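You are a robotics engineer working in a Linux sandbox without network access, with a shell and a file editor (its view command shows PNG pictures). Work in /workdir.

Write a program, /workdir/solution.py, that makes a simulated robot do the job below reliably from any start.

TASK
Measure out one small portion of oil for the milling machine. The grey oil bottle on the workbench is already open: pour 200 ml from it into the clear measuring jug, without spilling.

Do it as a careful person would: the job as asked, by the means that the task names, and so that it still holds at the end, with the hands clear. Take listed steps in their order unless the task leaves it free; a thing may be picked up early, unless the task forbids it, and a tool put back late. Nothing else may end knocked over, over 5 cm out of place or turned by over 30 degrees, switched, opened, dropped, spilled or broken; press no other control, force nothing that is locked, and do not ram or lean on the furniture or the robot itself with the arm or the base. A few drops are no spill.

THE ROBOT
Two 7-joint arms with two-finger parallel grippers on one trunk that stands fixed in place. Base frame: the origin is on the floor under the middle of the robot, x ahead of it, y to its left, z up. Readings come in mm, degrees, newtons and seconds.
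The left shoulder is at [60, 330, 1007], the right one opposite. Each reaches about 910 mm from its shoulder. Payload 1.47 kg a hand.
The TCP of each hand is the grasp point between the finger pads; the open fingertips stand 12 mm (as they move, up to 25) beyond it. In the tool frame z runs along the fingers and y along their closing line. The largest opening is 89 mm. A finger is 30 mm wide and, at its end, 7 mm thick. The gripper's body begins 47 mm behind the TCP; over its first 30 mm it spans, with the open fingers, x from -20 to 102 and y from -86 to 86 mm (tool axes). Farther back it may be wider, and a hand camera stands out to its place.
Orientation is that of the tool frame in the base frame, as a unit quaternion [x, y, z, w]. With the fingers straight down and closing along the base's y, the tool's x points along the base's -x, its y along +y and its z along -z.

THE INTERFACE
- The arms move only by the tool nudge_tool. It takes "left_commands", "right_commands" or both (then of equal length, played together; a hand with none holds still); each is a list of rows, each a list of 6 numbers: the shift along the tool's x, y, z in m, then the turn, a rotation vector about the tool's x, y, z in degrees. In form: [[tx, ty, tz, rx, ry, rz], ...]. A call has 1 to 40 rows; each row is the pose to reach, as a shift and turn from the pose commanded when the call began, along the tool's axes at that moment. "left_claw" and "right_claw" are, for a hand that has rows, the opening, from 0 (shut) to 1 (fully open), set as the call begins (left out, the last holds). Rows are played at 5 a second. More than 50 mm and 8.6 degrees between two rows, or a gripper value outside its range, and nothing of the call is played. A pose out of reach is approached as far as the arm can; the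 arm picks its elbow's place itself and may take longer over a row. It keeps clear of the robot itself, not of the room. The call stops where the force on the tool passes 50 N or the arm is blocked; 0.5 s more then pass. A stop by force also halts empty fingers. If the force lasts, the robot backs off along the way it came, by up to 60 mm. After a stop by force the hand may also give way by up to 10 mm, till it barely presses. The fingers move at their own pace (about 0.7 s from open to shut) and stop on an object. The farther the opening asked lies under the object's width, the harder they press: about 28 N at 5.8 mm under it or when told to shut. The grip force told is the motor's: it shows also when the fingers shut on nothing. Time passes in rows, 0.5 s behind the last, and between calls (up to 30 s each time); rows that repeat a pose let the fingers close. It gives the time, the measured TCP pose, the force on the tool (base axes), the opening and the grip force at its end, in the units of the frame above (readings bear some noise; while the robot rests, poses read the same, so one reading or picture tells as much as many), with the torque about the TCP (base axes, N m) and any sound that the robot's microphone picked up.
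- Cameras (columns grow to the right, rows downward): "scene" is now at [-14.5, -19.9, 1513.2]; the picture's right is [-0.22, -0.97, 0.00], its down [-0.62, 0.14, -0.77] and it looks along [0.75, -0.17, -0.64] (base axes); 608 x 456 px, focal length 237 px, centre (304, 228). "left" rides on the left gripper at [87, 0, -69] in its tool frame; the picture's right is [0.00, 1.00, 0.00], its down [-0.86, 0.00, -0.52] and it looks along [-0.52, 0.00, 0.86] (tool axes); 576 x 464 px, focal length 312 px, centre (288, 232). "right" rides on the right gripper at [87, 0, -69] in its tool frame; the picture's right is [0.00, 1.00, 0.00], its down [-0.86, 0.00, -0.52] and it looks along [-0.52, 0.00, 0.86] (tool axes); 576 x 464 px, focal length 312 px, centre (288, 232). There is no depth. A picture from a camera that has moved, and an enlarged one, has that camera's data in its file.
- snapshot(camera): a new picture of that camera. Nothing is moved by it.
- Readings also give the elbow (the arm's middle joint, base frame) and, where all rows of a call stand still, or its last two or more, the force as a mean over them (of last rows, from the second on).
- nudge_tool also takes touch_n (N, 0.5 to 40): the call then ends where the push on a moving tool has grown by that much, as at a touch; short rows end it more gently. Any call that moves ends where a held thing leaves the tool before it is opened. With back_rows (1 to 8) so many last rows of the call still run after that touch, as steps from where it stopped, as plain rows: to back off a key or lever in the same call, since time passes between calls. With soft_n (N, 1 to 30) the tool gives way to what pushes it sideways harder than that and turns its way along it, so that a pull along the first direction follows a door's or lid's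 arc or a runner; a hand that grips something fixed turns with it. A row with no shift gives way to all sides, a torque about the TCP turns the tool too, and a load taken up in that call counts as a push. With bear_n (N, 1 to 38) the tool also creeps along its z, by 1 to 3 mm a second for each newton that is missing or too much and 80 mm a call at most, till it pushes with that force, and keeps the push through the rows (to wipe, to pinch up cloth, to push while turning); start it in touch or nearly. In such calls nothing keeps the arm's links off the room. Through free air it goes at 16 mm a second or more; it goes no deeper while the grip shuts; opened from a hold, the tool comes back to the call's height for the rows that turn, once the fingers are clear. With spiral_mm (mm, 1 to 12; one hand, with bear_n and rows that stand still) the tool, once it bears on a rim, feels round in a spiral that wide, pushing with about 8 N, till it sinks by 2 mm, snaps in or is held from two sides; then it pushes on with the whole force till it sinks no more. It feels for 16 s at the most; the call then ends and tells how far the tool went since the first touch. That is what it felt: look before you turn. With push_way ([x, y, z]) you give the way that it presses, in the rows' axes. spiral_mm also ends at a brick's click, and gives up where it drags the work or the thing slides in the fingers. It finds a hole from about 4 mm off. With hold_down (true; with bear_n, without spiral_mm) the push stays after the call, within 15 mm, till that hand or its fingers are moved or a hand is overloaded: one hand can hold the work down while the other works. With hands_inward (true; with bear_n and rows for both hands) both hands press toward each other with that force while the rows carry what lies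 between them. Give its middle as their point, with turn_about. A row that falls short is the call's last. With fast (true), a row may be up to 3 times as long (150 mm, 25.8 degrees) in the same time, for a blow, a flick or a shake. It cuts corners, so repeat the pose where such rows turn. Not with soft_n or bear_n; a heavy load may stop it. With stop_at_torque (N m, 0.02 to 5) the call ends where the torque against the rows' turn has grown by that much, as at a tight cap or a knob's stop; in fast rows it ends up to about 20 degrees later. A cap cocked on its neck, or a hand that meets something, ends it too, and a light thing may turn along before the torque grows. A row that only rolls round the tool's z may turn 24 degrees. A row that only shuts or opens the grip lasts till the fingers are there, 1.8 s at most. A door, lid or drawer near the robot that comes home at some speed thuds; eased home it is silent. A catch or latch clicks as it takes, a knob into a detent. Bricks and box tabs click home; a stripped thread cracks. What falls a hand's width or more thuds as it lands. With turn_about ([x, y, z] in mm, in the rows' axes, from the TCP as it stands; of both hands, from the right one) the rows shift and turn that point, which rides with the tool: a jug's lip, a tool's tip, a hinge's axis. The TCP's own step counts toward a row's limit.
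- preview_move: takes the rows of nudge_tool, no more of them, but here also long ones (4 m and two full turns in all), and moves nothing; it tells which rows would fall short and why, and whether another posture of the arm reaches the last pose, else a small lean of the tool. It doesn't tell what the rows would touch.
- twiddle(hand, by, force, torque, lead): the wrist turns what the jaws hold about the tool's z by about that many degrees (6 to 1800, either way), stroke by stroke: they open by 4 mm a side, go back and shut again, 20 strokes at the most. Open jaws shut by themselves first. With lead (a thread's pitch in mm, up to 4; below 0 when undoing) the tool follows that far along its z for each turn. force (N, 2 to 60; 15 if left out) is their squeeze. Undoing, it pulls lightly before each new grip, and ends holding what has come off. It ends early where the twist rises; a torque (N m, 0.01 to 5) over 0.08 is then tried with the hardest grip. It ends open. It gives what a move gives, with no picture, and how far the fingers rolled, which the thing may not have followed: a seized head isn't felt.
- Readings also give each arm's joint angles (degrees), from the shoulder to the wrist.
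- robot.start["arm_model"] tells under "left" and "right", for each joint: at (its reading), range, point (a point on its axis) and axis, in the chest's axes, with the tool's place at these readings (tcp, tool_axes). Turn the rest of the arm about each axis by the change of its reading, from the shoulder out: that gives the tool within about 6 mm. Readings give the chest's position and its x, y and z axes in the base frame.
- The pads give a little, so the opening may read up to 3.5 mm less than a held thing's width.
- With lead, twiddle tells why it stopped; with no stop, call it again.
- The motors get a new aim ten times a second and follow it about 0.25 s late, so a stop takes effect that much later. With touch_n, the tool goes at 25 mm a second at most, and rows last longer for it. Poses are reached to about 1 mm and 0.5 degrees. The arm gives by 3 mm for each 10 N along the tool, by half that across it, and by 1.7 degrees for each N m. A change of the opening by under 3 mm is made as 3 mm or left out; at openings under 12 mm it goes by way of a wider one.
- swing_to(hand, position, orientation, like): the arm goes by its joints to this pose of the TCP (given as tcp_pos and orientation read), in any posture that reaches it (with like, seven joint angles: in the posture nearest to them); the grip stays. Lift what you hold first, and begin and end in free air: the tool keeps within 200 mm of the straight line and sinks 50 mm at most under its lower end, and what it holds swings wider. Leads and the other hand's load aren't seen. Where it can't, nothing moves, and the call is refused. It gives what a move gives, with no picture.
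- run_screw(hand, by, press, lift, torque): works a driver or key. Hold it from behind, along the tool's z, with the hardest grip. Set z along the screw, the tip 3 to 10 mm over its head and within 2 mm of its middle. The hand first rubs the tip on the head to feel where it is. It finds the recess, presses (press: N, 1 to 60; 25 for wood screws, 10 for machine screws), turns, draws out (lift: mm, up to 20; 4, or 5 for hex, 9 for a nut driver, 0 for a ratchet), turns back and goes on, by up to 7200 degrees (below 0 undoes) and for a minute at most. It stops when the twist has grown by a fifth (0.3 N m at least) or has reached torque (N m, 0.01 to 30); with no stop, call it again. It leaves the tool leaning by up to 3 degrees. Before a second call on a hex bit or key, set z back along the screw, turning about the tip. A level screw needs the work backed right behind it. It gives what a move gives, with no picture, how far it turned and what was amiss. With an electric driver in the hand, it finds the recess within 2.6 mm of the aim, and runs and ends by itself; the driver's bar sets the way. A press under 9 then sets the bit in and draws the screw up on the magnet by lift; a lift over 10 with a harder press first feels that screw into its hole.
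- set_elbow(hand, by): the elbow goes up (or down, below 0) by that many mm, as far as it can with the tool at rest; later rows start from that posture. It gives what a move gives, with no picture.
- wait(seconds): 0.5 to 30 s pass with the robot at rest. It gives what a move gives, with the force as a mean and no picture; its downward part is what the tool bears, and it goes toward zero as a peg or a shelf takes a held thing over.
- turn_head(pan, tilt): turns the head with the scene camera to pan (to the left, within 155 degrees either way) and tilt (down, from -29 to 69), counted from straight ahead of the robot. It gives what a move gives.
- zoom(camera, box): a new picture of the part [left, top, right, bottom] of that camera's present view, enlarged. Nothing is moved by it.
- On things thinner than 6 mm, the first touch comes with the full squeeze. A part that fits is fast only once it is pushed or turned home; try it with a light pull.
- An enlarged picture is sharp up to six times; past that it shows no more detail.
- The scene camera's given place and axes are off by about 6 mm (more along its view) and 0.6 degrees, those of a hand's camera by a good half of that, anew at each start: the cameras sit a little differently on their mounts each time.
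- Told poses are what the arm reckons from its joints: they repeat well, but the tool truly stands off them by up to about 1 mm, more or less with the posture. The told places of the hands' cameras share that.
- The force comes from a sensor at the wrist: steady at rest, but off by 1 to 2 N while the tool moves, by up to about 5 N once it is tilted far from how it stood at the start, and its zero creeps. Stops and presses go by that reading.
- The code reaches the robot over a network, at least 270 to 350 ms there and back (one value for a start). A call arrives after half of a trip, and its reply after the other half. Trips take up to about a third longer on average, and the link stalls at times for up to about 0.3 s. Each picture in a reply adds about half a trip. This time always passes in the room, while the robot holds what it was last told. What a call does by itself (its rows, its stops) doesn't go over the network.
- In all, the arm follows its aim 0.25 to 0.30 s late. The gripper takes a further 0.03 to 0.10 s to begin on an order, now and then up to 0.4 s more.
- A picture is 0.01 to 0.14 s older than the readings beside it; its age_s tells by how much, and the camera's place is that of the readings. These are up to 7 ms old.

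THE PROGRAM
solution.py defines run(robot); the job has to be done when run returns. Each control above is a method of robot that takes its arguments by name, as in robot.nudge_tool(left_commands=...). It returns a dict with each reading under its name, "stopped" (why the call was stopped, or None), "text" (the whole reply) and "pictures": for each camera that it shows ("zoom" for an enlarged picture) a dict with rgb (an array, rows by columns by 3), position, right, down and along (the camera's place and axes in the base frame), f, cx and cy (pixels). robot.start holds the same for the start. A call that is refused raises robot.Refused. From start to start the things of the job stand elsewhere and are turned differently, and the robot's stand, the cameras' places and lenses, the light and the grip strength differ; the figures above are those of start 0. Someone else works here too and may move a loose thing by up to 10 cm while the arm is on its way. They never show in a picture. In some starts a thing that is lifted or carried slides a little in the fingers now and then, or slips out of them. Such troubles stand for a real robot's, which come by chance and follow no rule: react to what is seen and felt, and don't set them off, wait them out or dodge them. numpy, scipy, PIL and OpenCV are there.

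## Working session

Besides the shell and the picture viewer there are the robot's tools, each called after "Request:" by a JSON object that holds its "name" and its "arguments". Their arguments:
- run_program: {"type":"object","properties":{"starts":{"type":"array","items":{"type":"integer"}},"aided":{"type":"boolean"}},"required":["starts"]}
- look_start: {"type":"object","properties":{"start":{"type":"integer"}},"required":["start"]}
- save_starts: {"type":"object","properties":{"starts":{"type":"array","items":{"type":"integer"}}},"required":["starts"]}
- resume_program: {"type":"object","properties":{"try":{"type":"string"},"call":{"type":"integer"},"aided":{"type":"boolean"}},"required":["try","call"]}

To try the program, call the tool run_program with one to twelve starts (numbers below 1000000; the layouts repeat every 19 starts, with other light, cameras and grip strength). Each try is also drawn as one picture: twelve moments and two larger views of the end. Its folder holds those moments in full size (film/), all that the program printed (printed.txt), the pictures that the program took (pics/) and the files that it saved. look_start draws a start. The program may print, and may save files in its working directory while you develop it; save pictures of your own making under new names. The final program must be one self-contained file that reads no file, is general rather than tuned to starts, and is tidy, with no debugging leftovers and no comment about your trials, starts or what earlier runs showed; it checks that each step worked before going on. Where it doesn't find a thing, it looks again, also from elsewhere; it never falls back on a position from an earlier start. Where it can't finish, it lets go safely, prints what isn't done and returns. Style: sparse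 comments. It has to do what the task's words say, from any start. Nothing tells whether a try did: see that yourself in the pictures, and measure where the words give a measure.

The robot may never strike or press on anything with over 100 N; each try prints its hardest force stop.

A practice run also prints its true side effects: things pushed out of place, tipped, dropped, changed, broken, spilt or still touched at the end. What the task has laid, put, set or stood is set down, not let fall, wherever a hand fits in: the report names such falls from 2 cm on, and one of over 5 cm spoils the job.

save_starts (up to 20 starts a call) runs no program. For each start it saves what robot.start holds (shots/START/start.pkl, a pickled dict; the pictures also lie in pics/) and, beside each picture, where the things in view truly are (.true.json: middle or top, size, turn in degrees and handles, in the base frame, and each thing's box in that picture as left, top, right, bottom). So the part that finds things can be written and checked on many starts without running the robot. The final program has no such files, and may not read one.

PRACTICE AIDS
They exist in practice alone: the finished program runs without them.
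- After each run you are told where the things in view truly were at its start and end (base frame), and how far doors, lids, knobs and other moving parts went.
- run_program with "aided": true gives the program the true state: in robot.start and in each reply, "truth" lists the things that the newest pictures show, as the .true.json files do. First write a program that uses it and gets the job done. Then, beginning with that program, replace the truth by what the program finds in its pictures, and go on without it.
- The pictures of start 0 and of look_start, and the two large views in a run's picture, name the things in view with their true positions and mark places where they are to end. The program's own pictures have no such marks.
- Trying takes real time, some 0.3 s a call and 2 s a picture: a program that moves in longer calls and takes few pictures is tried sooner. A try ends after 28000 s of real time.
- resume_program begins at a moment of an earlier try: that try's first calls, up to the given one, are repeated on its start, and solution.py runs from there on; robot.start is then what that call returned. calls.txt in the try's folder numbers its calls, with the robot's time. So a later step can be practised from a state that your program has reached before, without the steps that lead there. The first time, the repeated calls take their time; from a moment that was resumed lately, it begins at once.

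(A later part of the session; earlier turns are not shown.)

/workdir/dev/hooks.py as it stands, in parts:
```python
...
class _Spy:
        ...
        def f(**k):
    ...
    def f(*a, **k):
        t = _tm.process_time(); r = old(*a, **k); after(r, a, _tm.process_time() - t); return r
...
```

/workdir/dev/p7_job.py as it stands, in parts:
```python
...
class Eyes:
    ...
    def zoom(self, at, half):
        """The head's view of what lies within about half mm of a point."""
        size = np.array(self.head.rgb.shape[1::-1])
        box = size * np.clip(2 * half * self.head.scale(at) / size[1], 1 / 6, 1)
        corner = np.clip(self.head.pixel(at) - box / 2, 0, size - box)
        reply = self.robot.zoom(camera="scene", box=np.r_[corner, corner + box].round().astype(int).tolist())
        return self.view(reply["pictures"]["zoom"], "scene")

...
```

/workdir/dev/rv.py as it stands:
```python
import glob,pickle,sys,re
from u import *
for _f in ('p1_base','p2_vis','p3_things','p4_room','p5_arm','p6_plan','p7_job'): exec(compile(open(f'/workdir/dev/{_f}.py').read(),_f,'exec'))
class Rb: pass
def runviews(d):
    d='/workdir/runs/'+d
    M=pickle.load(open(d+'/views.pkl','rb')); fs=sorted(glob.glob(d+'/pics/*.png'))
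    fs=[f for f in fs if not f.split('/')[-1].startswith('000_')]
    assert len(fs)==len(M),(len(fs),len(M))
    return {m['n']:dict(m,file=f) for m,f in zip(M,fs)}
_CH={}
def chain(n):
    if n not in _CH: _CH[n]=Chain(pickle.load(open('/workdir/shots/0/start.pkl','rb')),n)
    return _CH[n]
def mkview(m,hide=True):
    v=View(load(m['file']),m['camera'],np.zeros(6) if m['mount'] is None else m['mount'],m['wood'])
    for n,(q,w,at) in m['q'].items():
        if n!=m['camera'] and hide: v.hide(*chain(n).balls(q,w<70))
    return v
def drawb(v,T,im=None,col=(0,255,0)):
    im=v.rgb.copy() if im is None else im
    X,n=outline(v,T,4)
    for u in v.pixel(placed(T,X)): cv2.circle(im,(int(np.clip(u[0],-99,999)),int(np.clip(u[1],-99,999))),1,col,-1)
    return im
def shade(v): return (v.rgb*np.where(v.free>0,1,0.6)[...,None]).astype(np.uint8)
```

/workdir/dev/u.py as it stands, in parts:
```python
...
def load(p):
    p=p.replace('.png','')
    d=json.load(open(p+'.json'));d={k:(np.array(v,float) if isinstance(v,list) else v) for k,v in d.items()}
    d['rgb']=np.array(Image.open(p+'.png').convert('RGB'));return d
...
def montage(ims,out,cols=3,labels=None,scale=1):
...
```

Request:
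{"name": "run_program", "arguments": {"starts": [3,6,7,8,9,10,11,12,13,14,15,16], "aided": true}}

```text
start 3: the program ran to its end; ended at 217 s after 155 calls; force stops 0; side effects: spilled 7 ml, which were soaked up; picture: runs/010_start3/film.png
truly, at the start (base frame, mm): way oil bottle middle [727.0, 46.0, 991.0], turned 121.0 degrees; measuring jug middle [798.0, 254.0, 954.0], turned -91.0 degrees
truly, at the end (base frame, mm): way oil bottle middle [732.0, 49.0, 991.0], turned 122.0 degrees; measuring jug middle [798.0, 254.0, 953.0], turned -90.0 degrees; deburring stone middle [710.0, -340.0, 892.0], turned 0.0 degrees
truly, parts that move: parts scale tare button slides from 0 (shut) to 2 (open) mm: -0 at the start, -0 to -0 on the way, -0 at the end; spray button slides from 0 (shut) to 4 (open) mm: -0 at the start, -0 to -0 on the way, -0 at the end; left workbench drawer slides from 0 (shut) to 465 (open) mm: 0 at the start, 0 to 0 on the way, 0 at the end
Setback: the bottle didn't come up.
Done: about 189 ml of oil are in the jug.

start 6: the program ran to its end; ended at 237 s after 166 calls; force stops 0; side effects: spilled 7 ml, which were soaked up; picture: runs/010_start6/film.png
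truly, at the start (base frame, mm): way oil bottle middle [676.0, -21.0, 991.0], turned -99.0 degrees; measuring jug middle [798.0, 204.0, 954.0], turned -91.0 degrees
truly, at the end (base frame, mm): way oil bottle middle [677.0, -23.0, 991.0], turned -97.0 degrees; measuring jug middle [798.0, 205.0, 953.0], turned -90.0 degrees; deburring stone middle [710.0, -390.0, 892.0], turned 0.0 degrees
truly, parts that move: spray button slides from 0 (shut) to 4 (open) mm: -0 at the start, -0 to -0 on the way, -0 at the end; left workbench drawer slides from 0 (shut) to 465 (open) mm: 0 at the start, 0 to 0 on the way, 0 at the end
Done: about 189 ml of oil are in the jug.

start 7: the program ran to its end; ended at 146 s after 111 calls; force stops 0; side effects: spilled 7 ml, which were soaked up; picture: runs/010_start7/film.png
truly, at the start (base frame, mm): way oil bottle middle [613.0, -6.0, 991.0], turned -4.0 degrees; measuring jug middle [648.0, 204.0, 954.0], turned -91.0 degrees
truly, at the end (base frame, mm): way oil bottle middle [600.0, -3.0, 991.0], turned -5.0 degrees; measuring jug middle [648.0, 205.0, 953.0], turned -90.0 degrees; deburring stone middle [560.0, -390.0, 892.0], turned 0.0 degrees; microfibre cloth middle [650.0, 419.0, 883.0], its own corners [[486.0, 588.0, 884.0], [484.0, 265.0, 883.0], [804.0, 255.0, 883.0], [809.0, 579.0, 883.0]], 100% lying open; job card middle [550.0, -200.0, 881.0], turned -90.0 degrees; parts scale middle [620.0, -600.0, 889.0], turned -90.0 degrees
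truly, parts that move: spray button slides from 0 (shut) to 4 (open) mm: -0 at the start, -0 to -0 on the way, -0 at the end; left workbench drawer slides from 0 (shut) to 465 (open) mm: 0 at the start, 0 to 0 on the way, 0 at the end
Done: about 195 ml of oil are in the jug.

start 8: the program ran to its end; ended at 226 s after 158 calls; force stops 0; side effects: spilled 7 ml, which were soaked up; picture: runs/010_start8/film.png
truly, at the start (base frame, mm): way oil bottle middle [625.0, -143.0, 991.0], turned -151.0 degrees; measuring jug middle [748.0, 104.0, 954.0], turned -91.0 degrees
truly, at the end (base frame, mm): way oil bottle middle [626.0, -145.0, 991.0], turned -151.0 degrees; measuring jug middle [748.0, 105.0, 953.0], turned -90.0 degrees; deburring stone middle [660.0, -490.0, 892.0], turned 0.0 degrees; job card middle [650.0, -300.0, 881.0], turned -90.0 degrees
truly, parts that move: spray button slides from 0 (shut) to 4 (open) mm: -0 at the start, -0 to -0 on the way, -0 at the end; left workbench drawer slides from 0 (shut) to 465 (open) mm: 0 at the start, 0 to 0 on the way, 0 at the end
Done: about 194 ml of oil are in the jug.

start 9: the program ran to its end; ended at 144 s after 103 calls; force stops 0; side effects: spilled 7 ml, which were soaked up; picture: runs/010_start9/film.png
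truly, at the start (base frame, mm): way oil bottle middle [539.0, -13.0, 991.0], turned 115.0 degrees; measuring jug middle [698.0, 204.0, 954.0], turned -91.0 degrees
truly, at the end (base frame, mm): way oil bottle middle [542.0, -12.0, 991.0], turned 117.0 degrees; measuring jug middle [698.0, 205.0, 953.0], turned -90.0 degrees; deburring stone middle [610.0, -390.0, 892.0], turned 0.0 degrees; job card middle [600.0, -200.0, 881.0], turned -90.0 degrees; microfibre cloth middle [700.0, 419.0, 883.0], its own corners [[536.0, 588.0, 884.0], [534.0, 264.0, 883.0], [854.0, 255.0, 883.0], [859.0, 579.0, 883.0]], 100% lying open; parts scale tare button middle [584.0, -655.0, 899.0], slid to -0.0 (shut 0.0, open 2.0)
truly, parts that move: parts scale tare button slides from 0 (shut) to 2 (open) mm: -0 at the start, -0 to -0 on the way, -0 at the end; spray button slides from 0 (shut) to 4 (open) mm: -0 at the start, -0 to -0 on the way, -0 at the end; left workbench drawer slides from 0 (shut) to 465 (open) mm: 0 at the start, 0 to 0 on the way, 0 at the end
Done: about 186 ml of oil are in the jug.

start 10: the program ran to its end; ended at 139 s after 106 calls; force stops 0; side effects: spilled 7 ml, which were soaked up; picture: runs/010_start10/film.png
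truly, at the start (base frame, mm): way oil bottle middle [559.0, 133.0, 991.0], turned 117.0 degrees; measuring jug middle [698.0, 204.0, 954.0], turned -91.0 degrees; spray button middle [800.0, -30.0, 1051.0], slid to -0.0 (shut 0.0, open 4.0); job card middle [600.0, -200.0, 881.0], turned -90.0 degrees; oil spray can middle [800.0, -30.0, 964.0], turned -90.0 degrees
truly, at the end (base frame, mm): way oil bottle middle [562.0, 132.0, 991.0], turned 117.0 degrees; measuring jug middle [698.0, 204.0, 953.0], turned -90.0 degrees; deburring stone middle [610.0, -390.0, 892.0], turned 0.0 degrees; job card middle [600.0, -200.0, 881.0], turned -90.0 degrees; microfibre cloth middle [700.0, 419.0, 883.0], its own corners [[536.0, 588.0, 884.0], [534.0, 264.0, 883.0], [854.0, 255.0, 883.0], [859.0, 579.0, 883.0]], 100% lying open; parts scale tare button middle [584.0, -655.0, 899.0], slid to -0.0 (shut 0.0, open 2.0)
truly, parts that move: spray button slides from 0 (shut) to 4 (open) mm: -0 at the start, -0 to -0 on the way, -0 at the end; parts scale tare button slides from 0 (shut) to 2 (open) mm: -0 at the start, -0 to -0 on the way, -0 at the end; left workbench drawer slides from 0 (shut) to 465 (open) mm: 0 at the start, 0 to 0 on the way, 0 at the end
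Done: about 193 ml of oil are in the jug.

start 11: the program ran to its end; ended at 285 s after 210 calls; force stops 0; side effects: spilled 8 ml, which were soaked up; picture: runs/010_start11/film.png
truly, at the start (base frame, mm): way oil bottle middle [591.0, -120.0, 991.0], turned 99.0 degrees; measuring jug middle [748.0, 154.0, 954.0], turned -91.0 degrees
truly, at the end (base frame, mm): way oil bottle middle [593.0, -121.0, 991.0], turned 102.0 degrees; measuring jug middle [748.0, 155.0, 953.0], turned -90.0 degrees; deburring stone middle [660.0, -440.0, 892.0], turned 0.0 degrees; job card middle [650.0, -250.0, 881.0], turned -90.0 degrees
truly, parts that move: spray button slides from 0 (shut) to 4 (open) mm: -0 at the start, -0 to -0 on the way, -0 at the end; left workbench drawer slides from 0 (shut) to 465 (open) mm: 0 at the start, 0 to 0 on the way, 0 at the end
Setback: the bottle didn't come up.
Done: about 199 ml of oil are in the jug.

start 12: the program ran to its end; ended at 140 s after 107 calls; force stops 0; side effects: spilled 7 ml, which were soaked up; picture: runs/010_start12/film.png
truly, at the start (base frame, mm): way oil bottle middle [541.0, -59.0, 991.0], turned -70.0 degrees; measuring jug middle [698.0, 104.0, 954.0], turned -91.0 degrees
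truly, at the end (base frame, mm): way oil bottle middle [545.0, -58.0, 991.0], turned -70.0 degrees; measuring jug middle [698.0, 104.0, 953.0], turned -90.0 degrees; deburring stone middle [610.0, -490.0, 892.0], turned 0.0 degrees; job card middle [600.0, -300.0, 881.0], turned -90.0 degrees; microfibre cloth middle [700.0, 319.0, 883.0], its own corners [[536.0, 488.0, 884.0], [534.0, 164.0, 883.0], [854.0, 155.0, 883.0], [859.0, 479.0, 883.0]], 100% lying open
truly, parts that move: spray button slides from 0 (shut) to 4 (open) mm: -0 at the start, -0 to -0 on the way, -0 at the end; left workbench drawer slides from 0 (shut) to 465 (open) mm: 0 at the start, 0 to 0 on the way, 0 at the end
Done: about 193 ml of oil are in the jug.

start 13: the program ran to its end; ended at 232 s after 173 calls; force stops 0; side effects: spilled 7 ml, which were soaked up; picture: runs/010_start13/film.png
truly, at the start (base frame, mm): way oil bottle middle [783.0, -311.0, 991.0], turned 97.0 degrees; measuring jug middle [798.0, 104.0, 954.0], turned -91.0 degrees
truly, at the end (base frame, mm): way oil bottle middle [787.0, -312.0, 991.0], turned 97.0 degrees; measuring jug middle [798.0, 104.0, 953.0], turned -90.0 degrees; deburring stone middle [710.0, -490.0, 892.0], turned 0.0 degrees; job card middle [700.0, -300.0, 881.0], turned -90.0 degrees
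truly, parts that move: spray button slides from 0 (shut) to 4 (open) mm: -0 at the start, -0 to -0 on the way, -0 at the end; spray bottle trigger turns from 0 (shut) to 20 (open) degrees: -0 at the start, -0 to -0 on the way, -0 at the end; left workbench drawer slides from 0 (shut) to 465 (open) mm: 0 at the start, 0 to 0 on the way, 0 at the end
Done: about 195 ml of oil are in the jug.

start 14: the program ran to its end; ended at 229 s after 166 calls; force stops 0; side effects: spilled 7 ml, which were soaked up; picture: runs/010_start14/film.png
truly, at the start (base frame, mm): way oil bottle middle [739.0, -17.0, 991.0], turned 47.0 degrees; measuring jug middle [798.0, 154.0, 954.0], turned -91.0 degrees
truly, at the end (base frame, mm): way oil bottle middle [745.0, -16.0, 991.0], turned 48.0 degrees; measuring jug middle [798.0, 154.0, 953.0], turned -90.0 degrees; deburring stone middle [710.0, -440.0, 892.0], turned 0.0 degrees
truly, parts that move: spray button slides from 0 (shut) to 4 (open) mm: -0 at the start, -0 to -0 on the way, -0 at the end; left workbench drawer slides from 0 (shut) to 465 (open) mm: 0 at the start, 0 to 0 on the way, 0 at the end; spray bottle trigger turns from 0 (shut) to 20 (open) degrees: -0 at the start, -0 to -0 on the way, -0 at the end
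Done: about 190 ml of oil are in the jug.

start 15: the program ran to its end; ended at 143 s after 111 calls; force stops 0; side effects: spilled 7 ml, which were soaked up; picture: runs/010_start15/film.png
truly, at the start (base frame, mm): way oil bottle middle [657.0, 17.0, 991.0], turned -53.0 degrees; measuring jug middle [798.0, 104.0, 954.0], turned -91.0 degrees
truly, at the end (base frame, mm): way oil bottle middle [658.0, 17.0, 991.0], turned -54.0 degrees; measuring jug middle [798.0, 104.0, 953.0], turned -90.0 degrees; deburring stone middle [710.0, -490.0, 892.0], turned 0.0 degrees; job card middle [700.0, -300.0, 881.0], turned -90.0 degrees
truly, parts that move: spray button slides from 0 (shut) to 4 (open) mm: -0 at the start, -0 to -0 on the way, -0 at the end; left workbench drawer slides from 0 (shut) to 465 (open) mm: 0 at the start, 0 to 0 on the way, 0 at the end
Done: about 199 ml of oil are in the jug.

start 16: the program ran to its end; ended at 233 s after 165 calls; force stops 0; side effects: spilled 8 ml, which were soaked up; picture: runs/010_start16/film.png
truly, at the start (base frame, mm): way oil bottle middle [721.0, -121.0, 991.0], turned 108.0 degrees; measuring jug middle [748.0, 154.0, 954.0], turned -91.0 degrees
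truly, at the end (base frame, mm): way oil bottle middle [723.0, -122.0, 991.0], turned 107.0 degrees; measuring jug middle [748.0, 155.0, 953.0], turned -90.0 degrees; deburring stone middle [660.0, -440.0, 892.0], turned 0.0 degrees; job card middle [650.0, -250.0, 881.0], turned -90.0 degrees
truly, parts that move: spray button slides from 0 (shut) to 4 (open) mm: -0 at the start, -0 to -0 on the way, -0 at the end; left workbench drawer slides from 0 (shut) to 465 (open) mm: 0 at the start, 0 to 0 on the way, 0 at the end; spray bottle trigger turns from 0 (shut) to 20 (open) degrees: -0 at the start, -0 to -0 on the way, -0 at the end
Done: about 195 ml of oil are in the jug.
```

```bash
cd /workdir/dev; grep "dose\|poured\|final\|taken" ../runs/010_start10/log.txt | cut -c1-150; python - <<'E'
from rv import *
M=runviews('010_start10')
ks=[k for k,m in M.items() if m['camera']=='scene' and m['tilt']>40]
print([(k,round(M[k]['tilt'],1)) for k in ks]); allk=sorted(M)
ks=ks[3::2][:9]+ks[-3:]
montage([mkview(M[k]).rgb[:,100:520] for k in ks],'/tmp/m.png',4,[(k,round(M[k]['tilt'],1)) for k in ks])
E
```

```text
taken left side 180 weight 6.06
dose 70.5 80.81 604.74 0.0 0.0 [-0.7 -0.7 -6.1]
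dose 72.8 81.47 574.74 0.0 0.0 [-0.4 -0.6 -6.3]
dose 74.4 82.13 544.74 0.73 0.19 [-0.8 -0.8 -6.3]
dose 76.1 82.79 514.74 4.27 1.29 [-0.6 -0.9 -6.1]
dose 77.7 83.45 484.74 8.96 2.49 [-0.8 -0.6 -6.2]
dose 79.3 84.22 449.74 18.12 4.33 [-0.9 -0.6 -6.2]
dose 81.0 84.99 414.74 26.46 5.3 [-0.9 -0.7 -6. ]
dose 82.6 85.77 379.74 44.1 7.87 [-0.6 -0.5 -5.5]
dose 84.2 86.51 345.76 66.69 12.57 [-0.8 -0.7 -5.5]
dose 85.7 87.12 318.36 95.2 16.48 [-0.8 -0.9 -5.2]
dose 87.3 87.44 303.87 120.32 17.3 [-0.9 -0.6 -4.9]
dose 88.9 87.48 302.09 134.83 12.38 [-0.9 -0.9 -4.9]
dose 90.5 87.59 296.75 152.8 10.15 [-0.9 -0.7 -4.8]
dose 92.1 87.68 292.96 163.69 9.02 [-1.  -0.7 -4.4]
dose 93.7 87.79 287.59 181.47 8.96 [-0.8 -0.6 -4.4]
poured 192.9
final 191.43
[(49, 45), (50, 45), (52, 80.8), (54, 81.5), (56, 82.1), (58, 82.8), (60, 83.5), (62, 84.2), (64, 85.0), (66, 85.8), (68, 86.5), (70, 87.1), (72, 87.4), (74, 87.5), (76, 87.6), (78, 87.7), (80, 87.8), (83, 65.8), (85, 45)]
```

View /tmp/m.png

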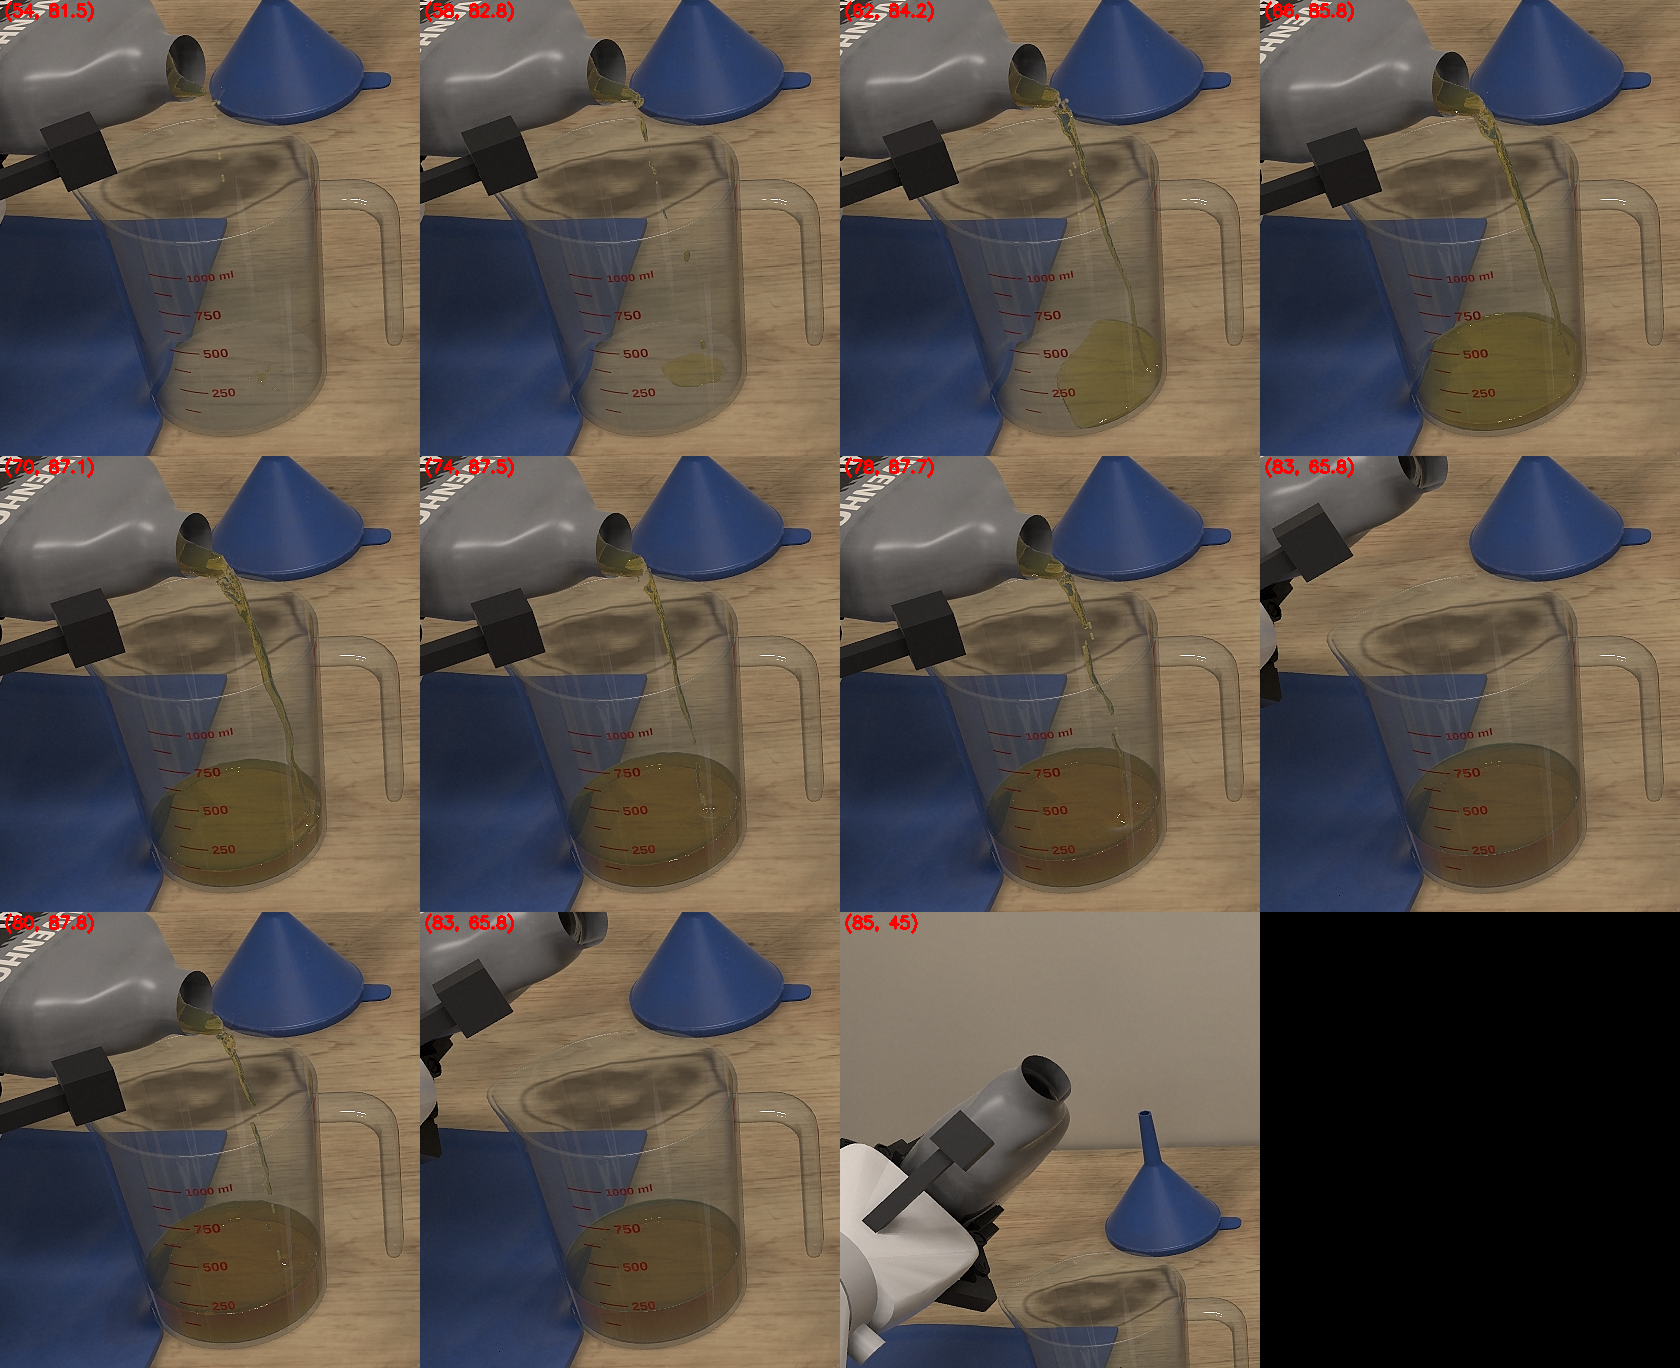

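```bash
cd /workdir/dev; python - <<'E'
from rv import *
ims=[];lab=[]
for d in ('010_start10','010_start15'):
    M=runviews(d); last=max(k for k,m in M.items() if m['tilt']>70)
    ks=[k for k in sorted(M) if k>last and M[k]['camera']=='scene'][:5]
    print([(k,M[k]['tilt'],M[k]['time']) for k in ks])
    for k in ks[:3]:
        im=np.clip(mkview(M[k]).rgb*1.5,0,255).astype(np.uint8); ims.append(im); lab.append((k,round(M[k]['tilt'])))
montage(ims,'/tmp/m.png',3,lab)
E
```

```text
[(83, 65.79438245716571, 100.4), (85, 45, 103.1), (87, 0, 106.9), (89, 0, 110.7), (90, 0, 110.7)]
[(88, 66.09383720410989, 104.6), (90, 45, 107.9), (92, 0, 111.6), (94, 0, 115.6), (95, 0, 115.6)]
```

View /tmp/m.png

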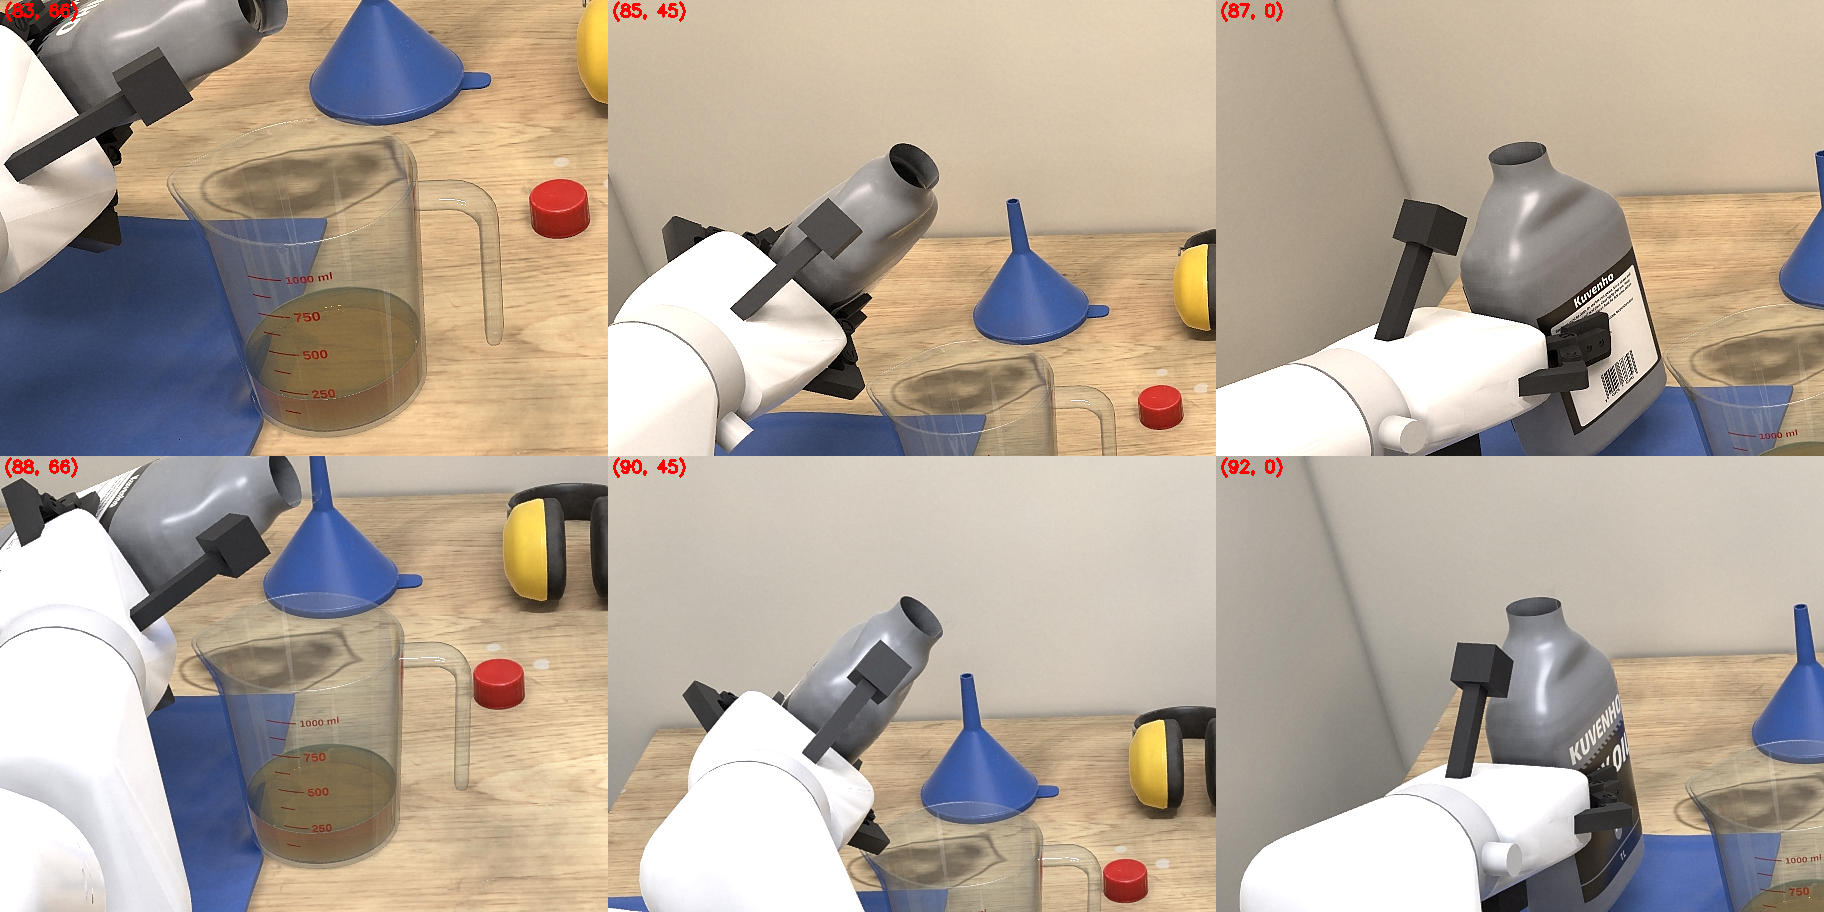

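```bash
cd /workdir/dev; python - <<'E'
from rv import *
ims=[];lab=[]
for d in ('010_start10',):
    M=runviews(d)
    ks=[k for k in sorted(M) if M[k]['camera']=='scene' and M[k]['f']>1400 and np.abs(M[k]['centre']-M[52]['centre']).max()<1]
    print(ks)
    ref=mkview(M[ks[0]])
    for k in (50,58,70,80,83,ks[-1]):
        v=mkview(M[k]); dd=cv2.GaussianBlur(v.log-ref.log,(0,0),1)
        ims.append(np.clip(128+dd*500,0,255).astype(np.uint8)); lab.append((k,round(M[k]['tilt'])))
montage(ims,'/tmp/m.png',3,lab)
E
```

```text
[47, 52, 54, 56, 58, 60, 62, 64, 66, 68, 70, 72, 74, 76, 78, 80, 83, 90, 93, 97, 106]
```

View /tmp/m.png

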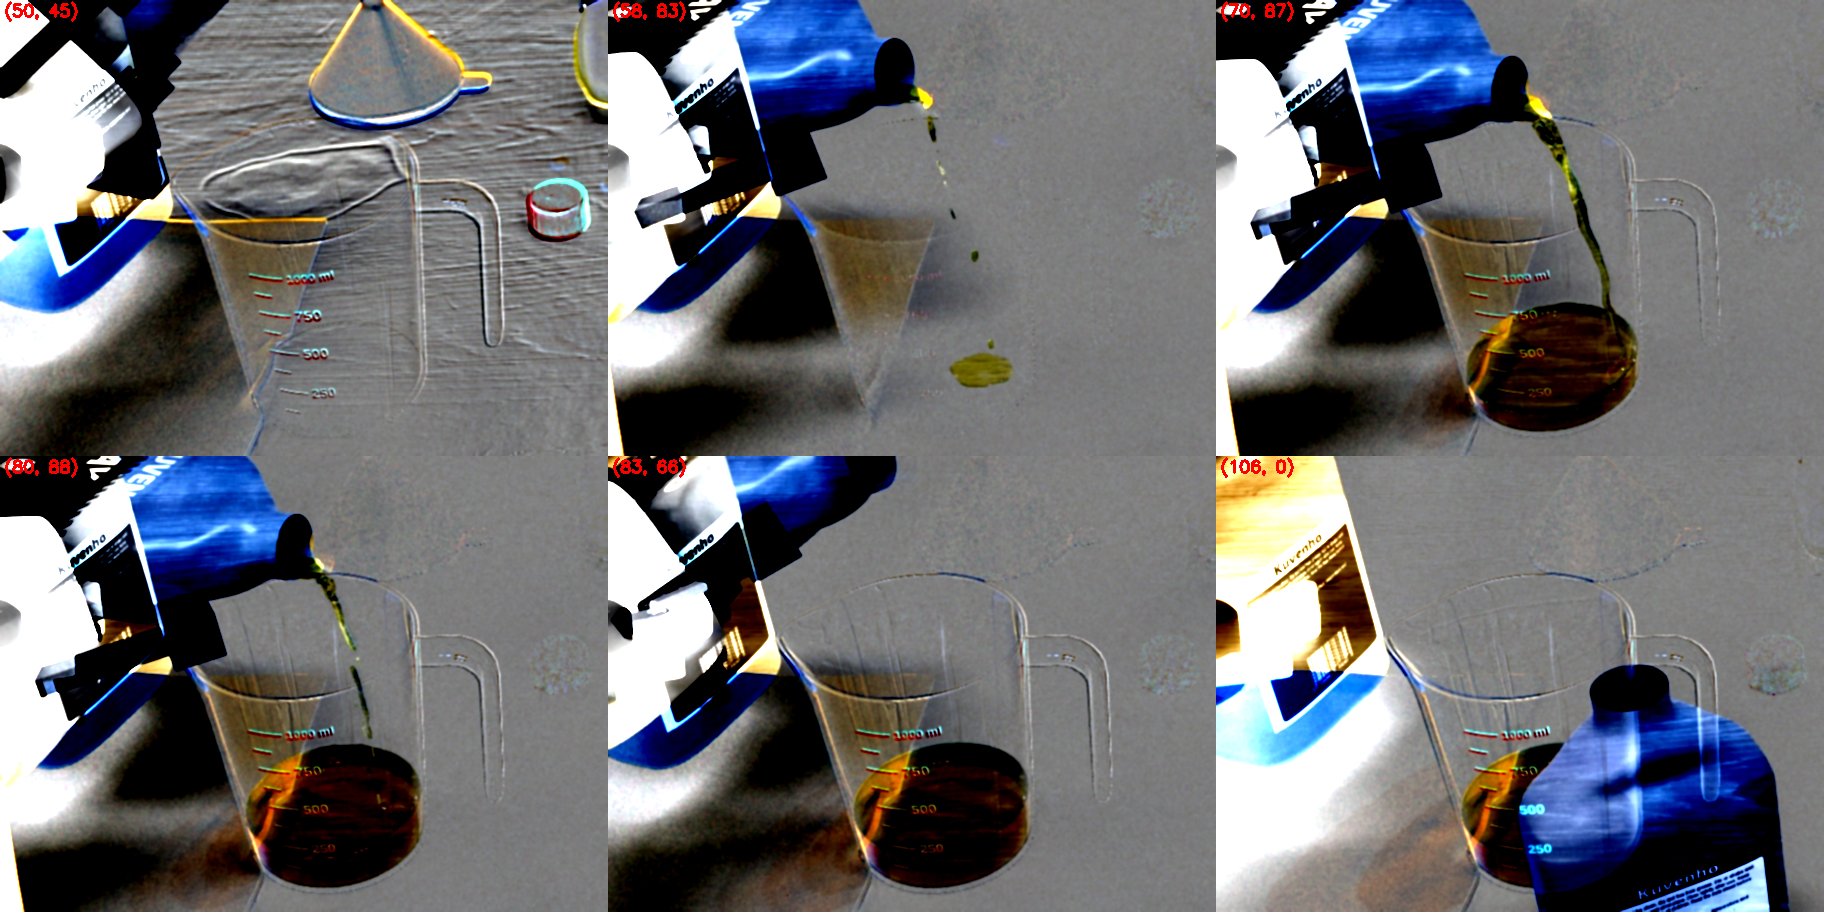

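View /workdir/runs/010_start10/film.png

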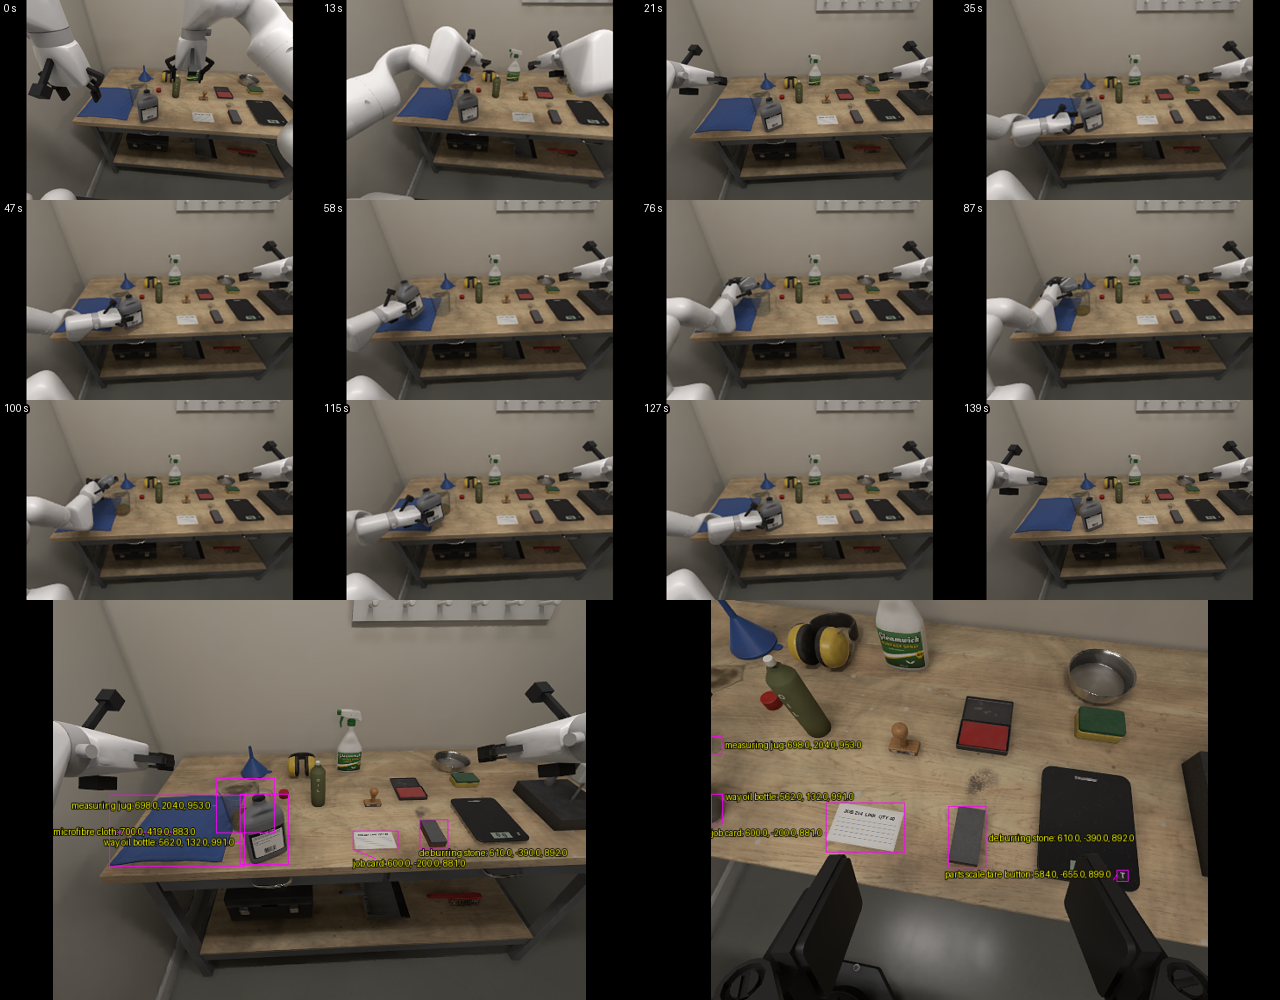

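```bash
cd /workdir/dev; python - <<'E'
from u import *
import glob
fs=[f for f in sorted(glob.glob('../runs/006_start1/pics/*zoom.png')) if load(f)['position'][2]<1400]
montage(fs[3:],'/tmp/m.png',4,[f[-12:-9] for f in fs[3:]],0.8)
E
ls ../runs/006_start1 ../runs/010_start10 ../runs/010_start10/film
```

```text
../runs/006_start1:
calls.txt
film
film.png
pics
printed.txt
solution.py

../runs/010_start10:
calls.txt
film
film.png
log.txt
pics
printed.txt
room0.pkl
solution.py
views.pkl

../runs/010_start10/film:
00_0s.png
01_13s.png
02_21s.png
03_35s.png
04_47s.png
05_58s.png
06_76s.png
07_87s.png
08_100s.png
09_115s.png
10_127s.png
11_139s.png
```

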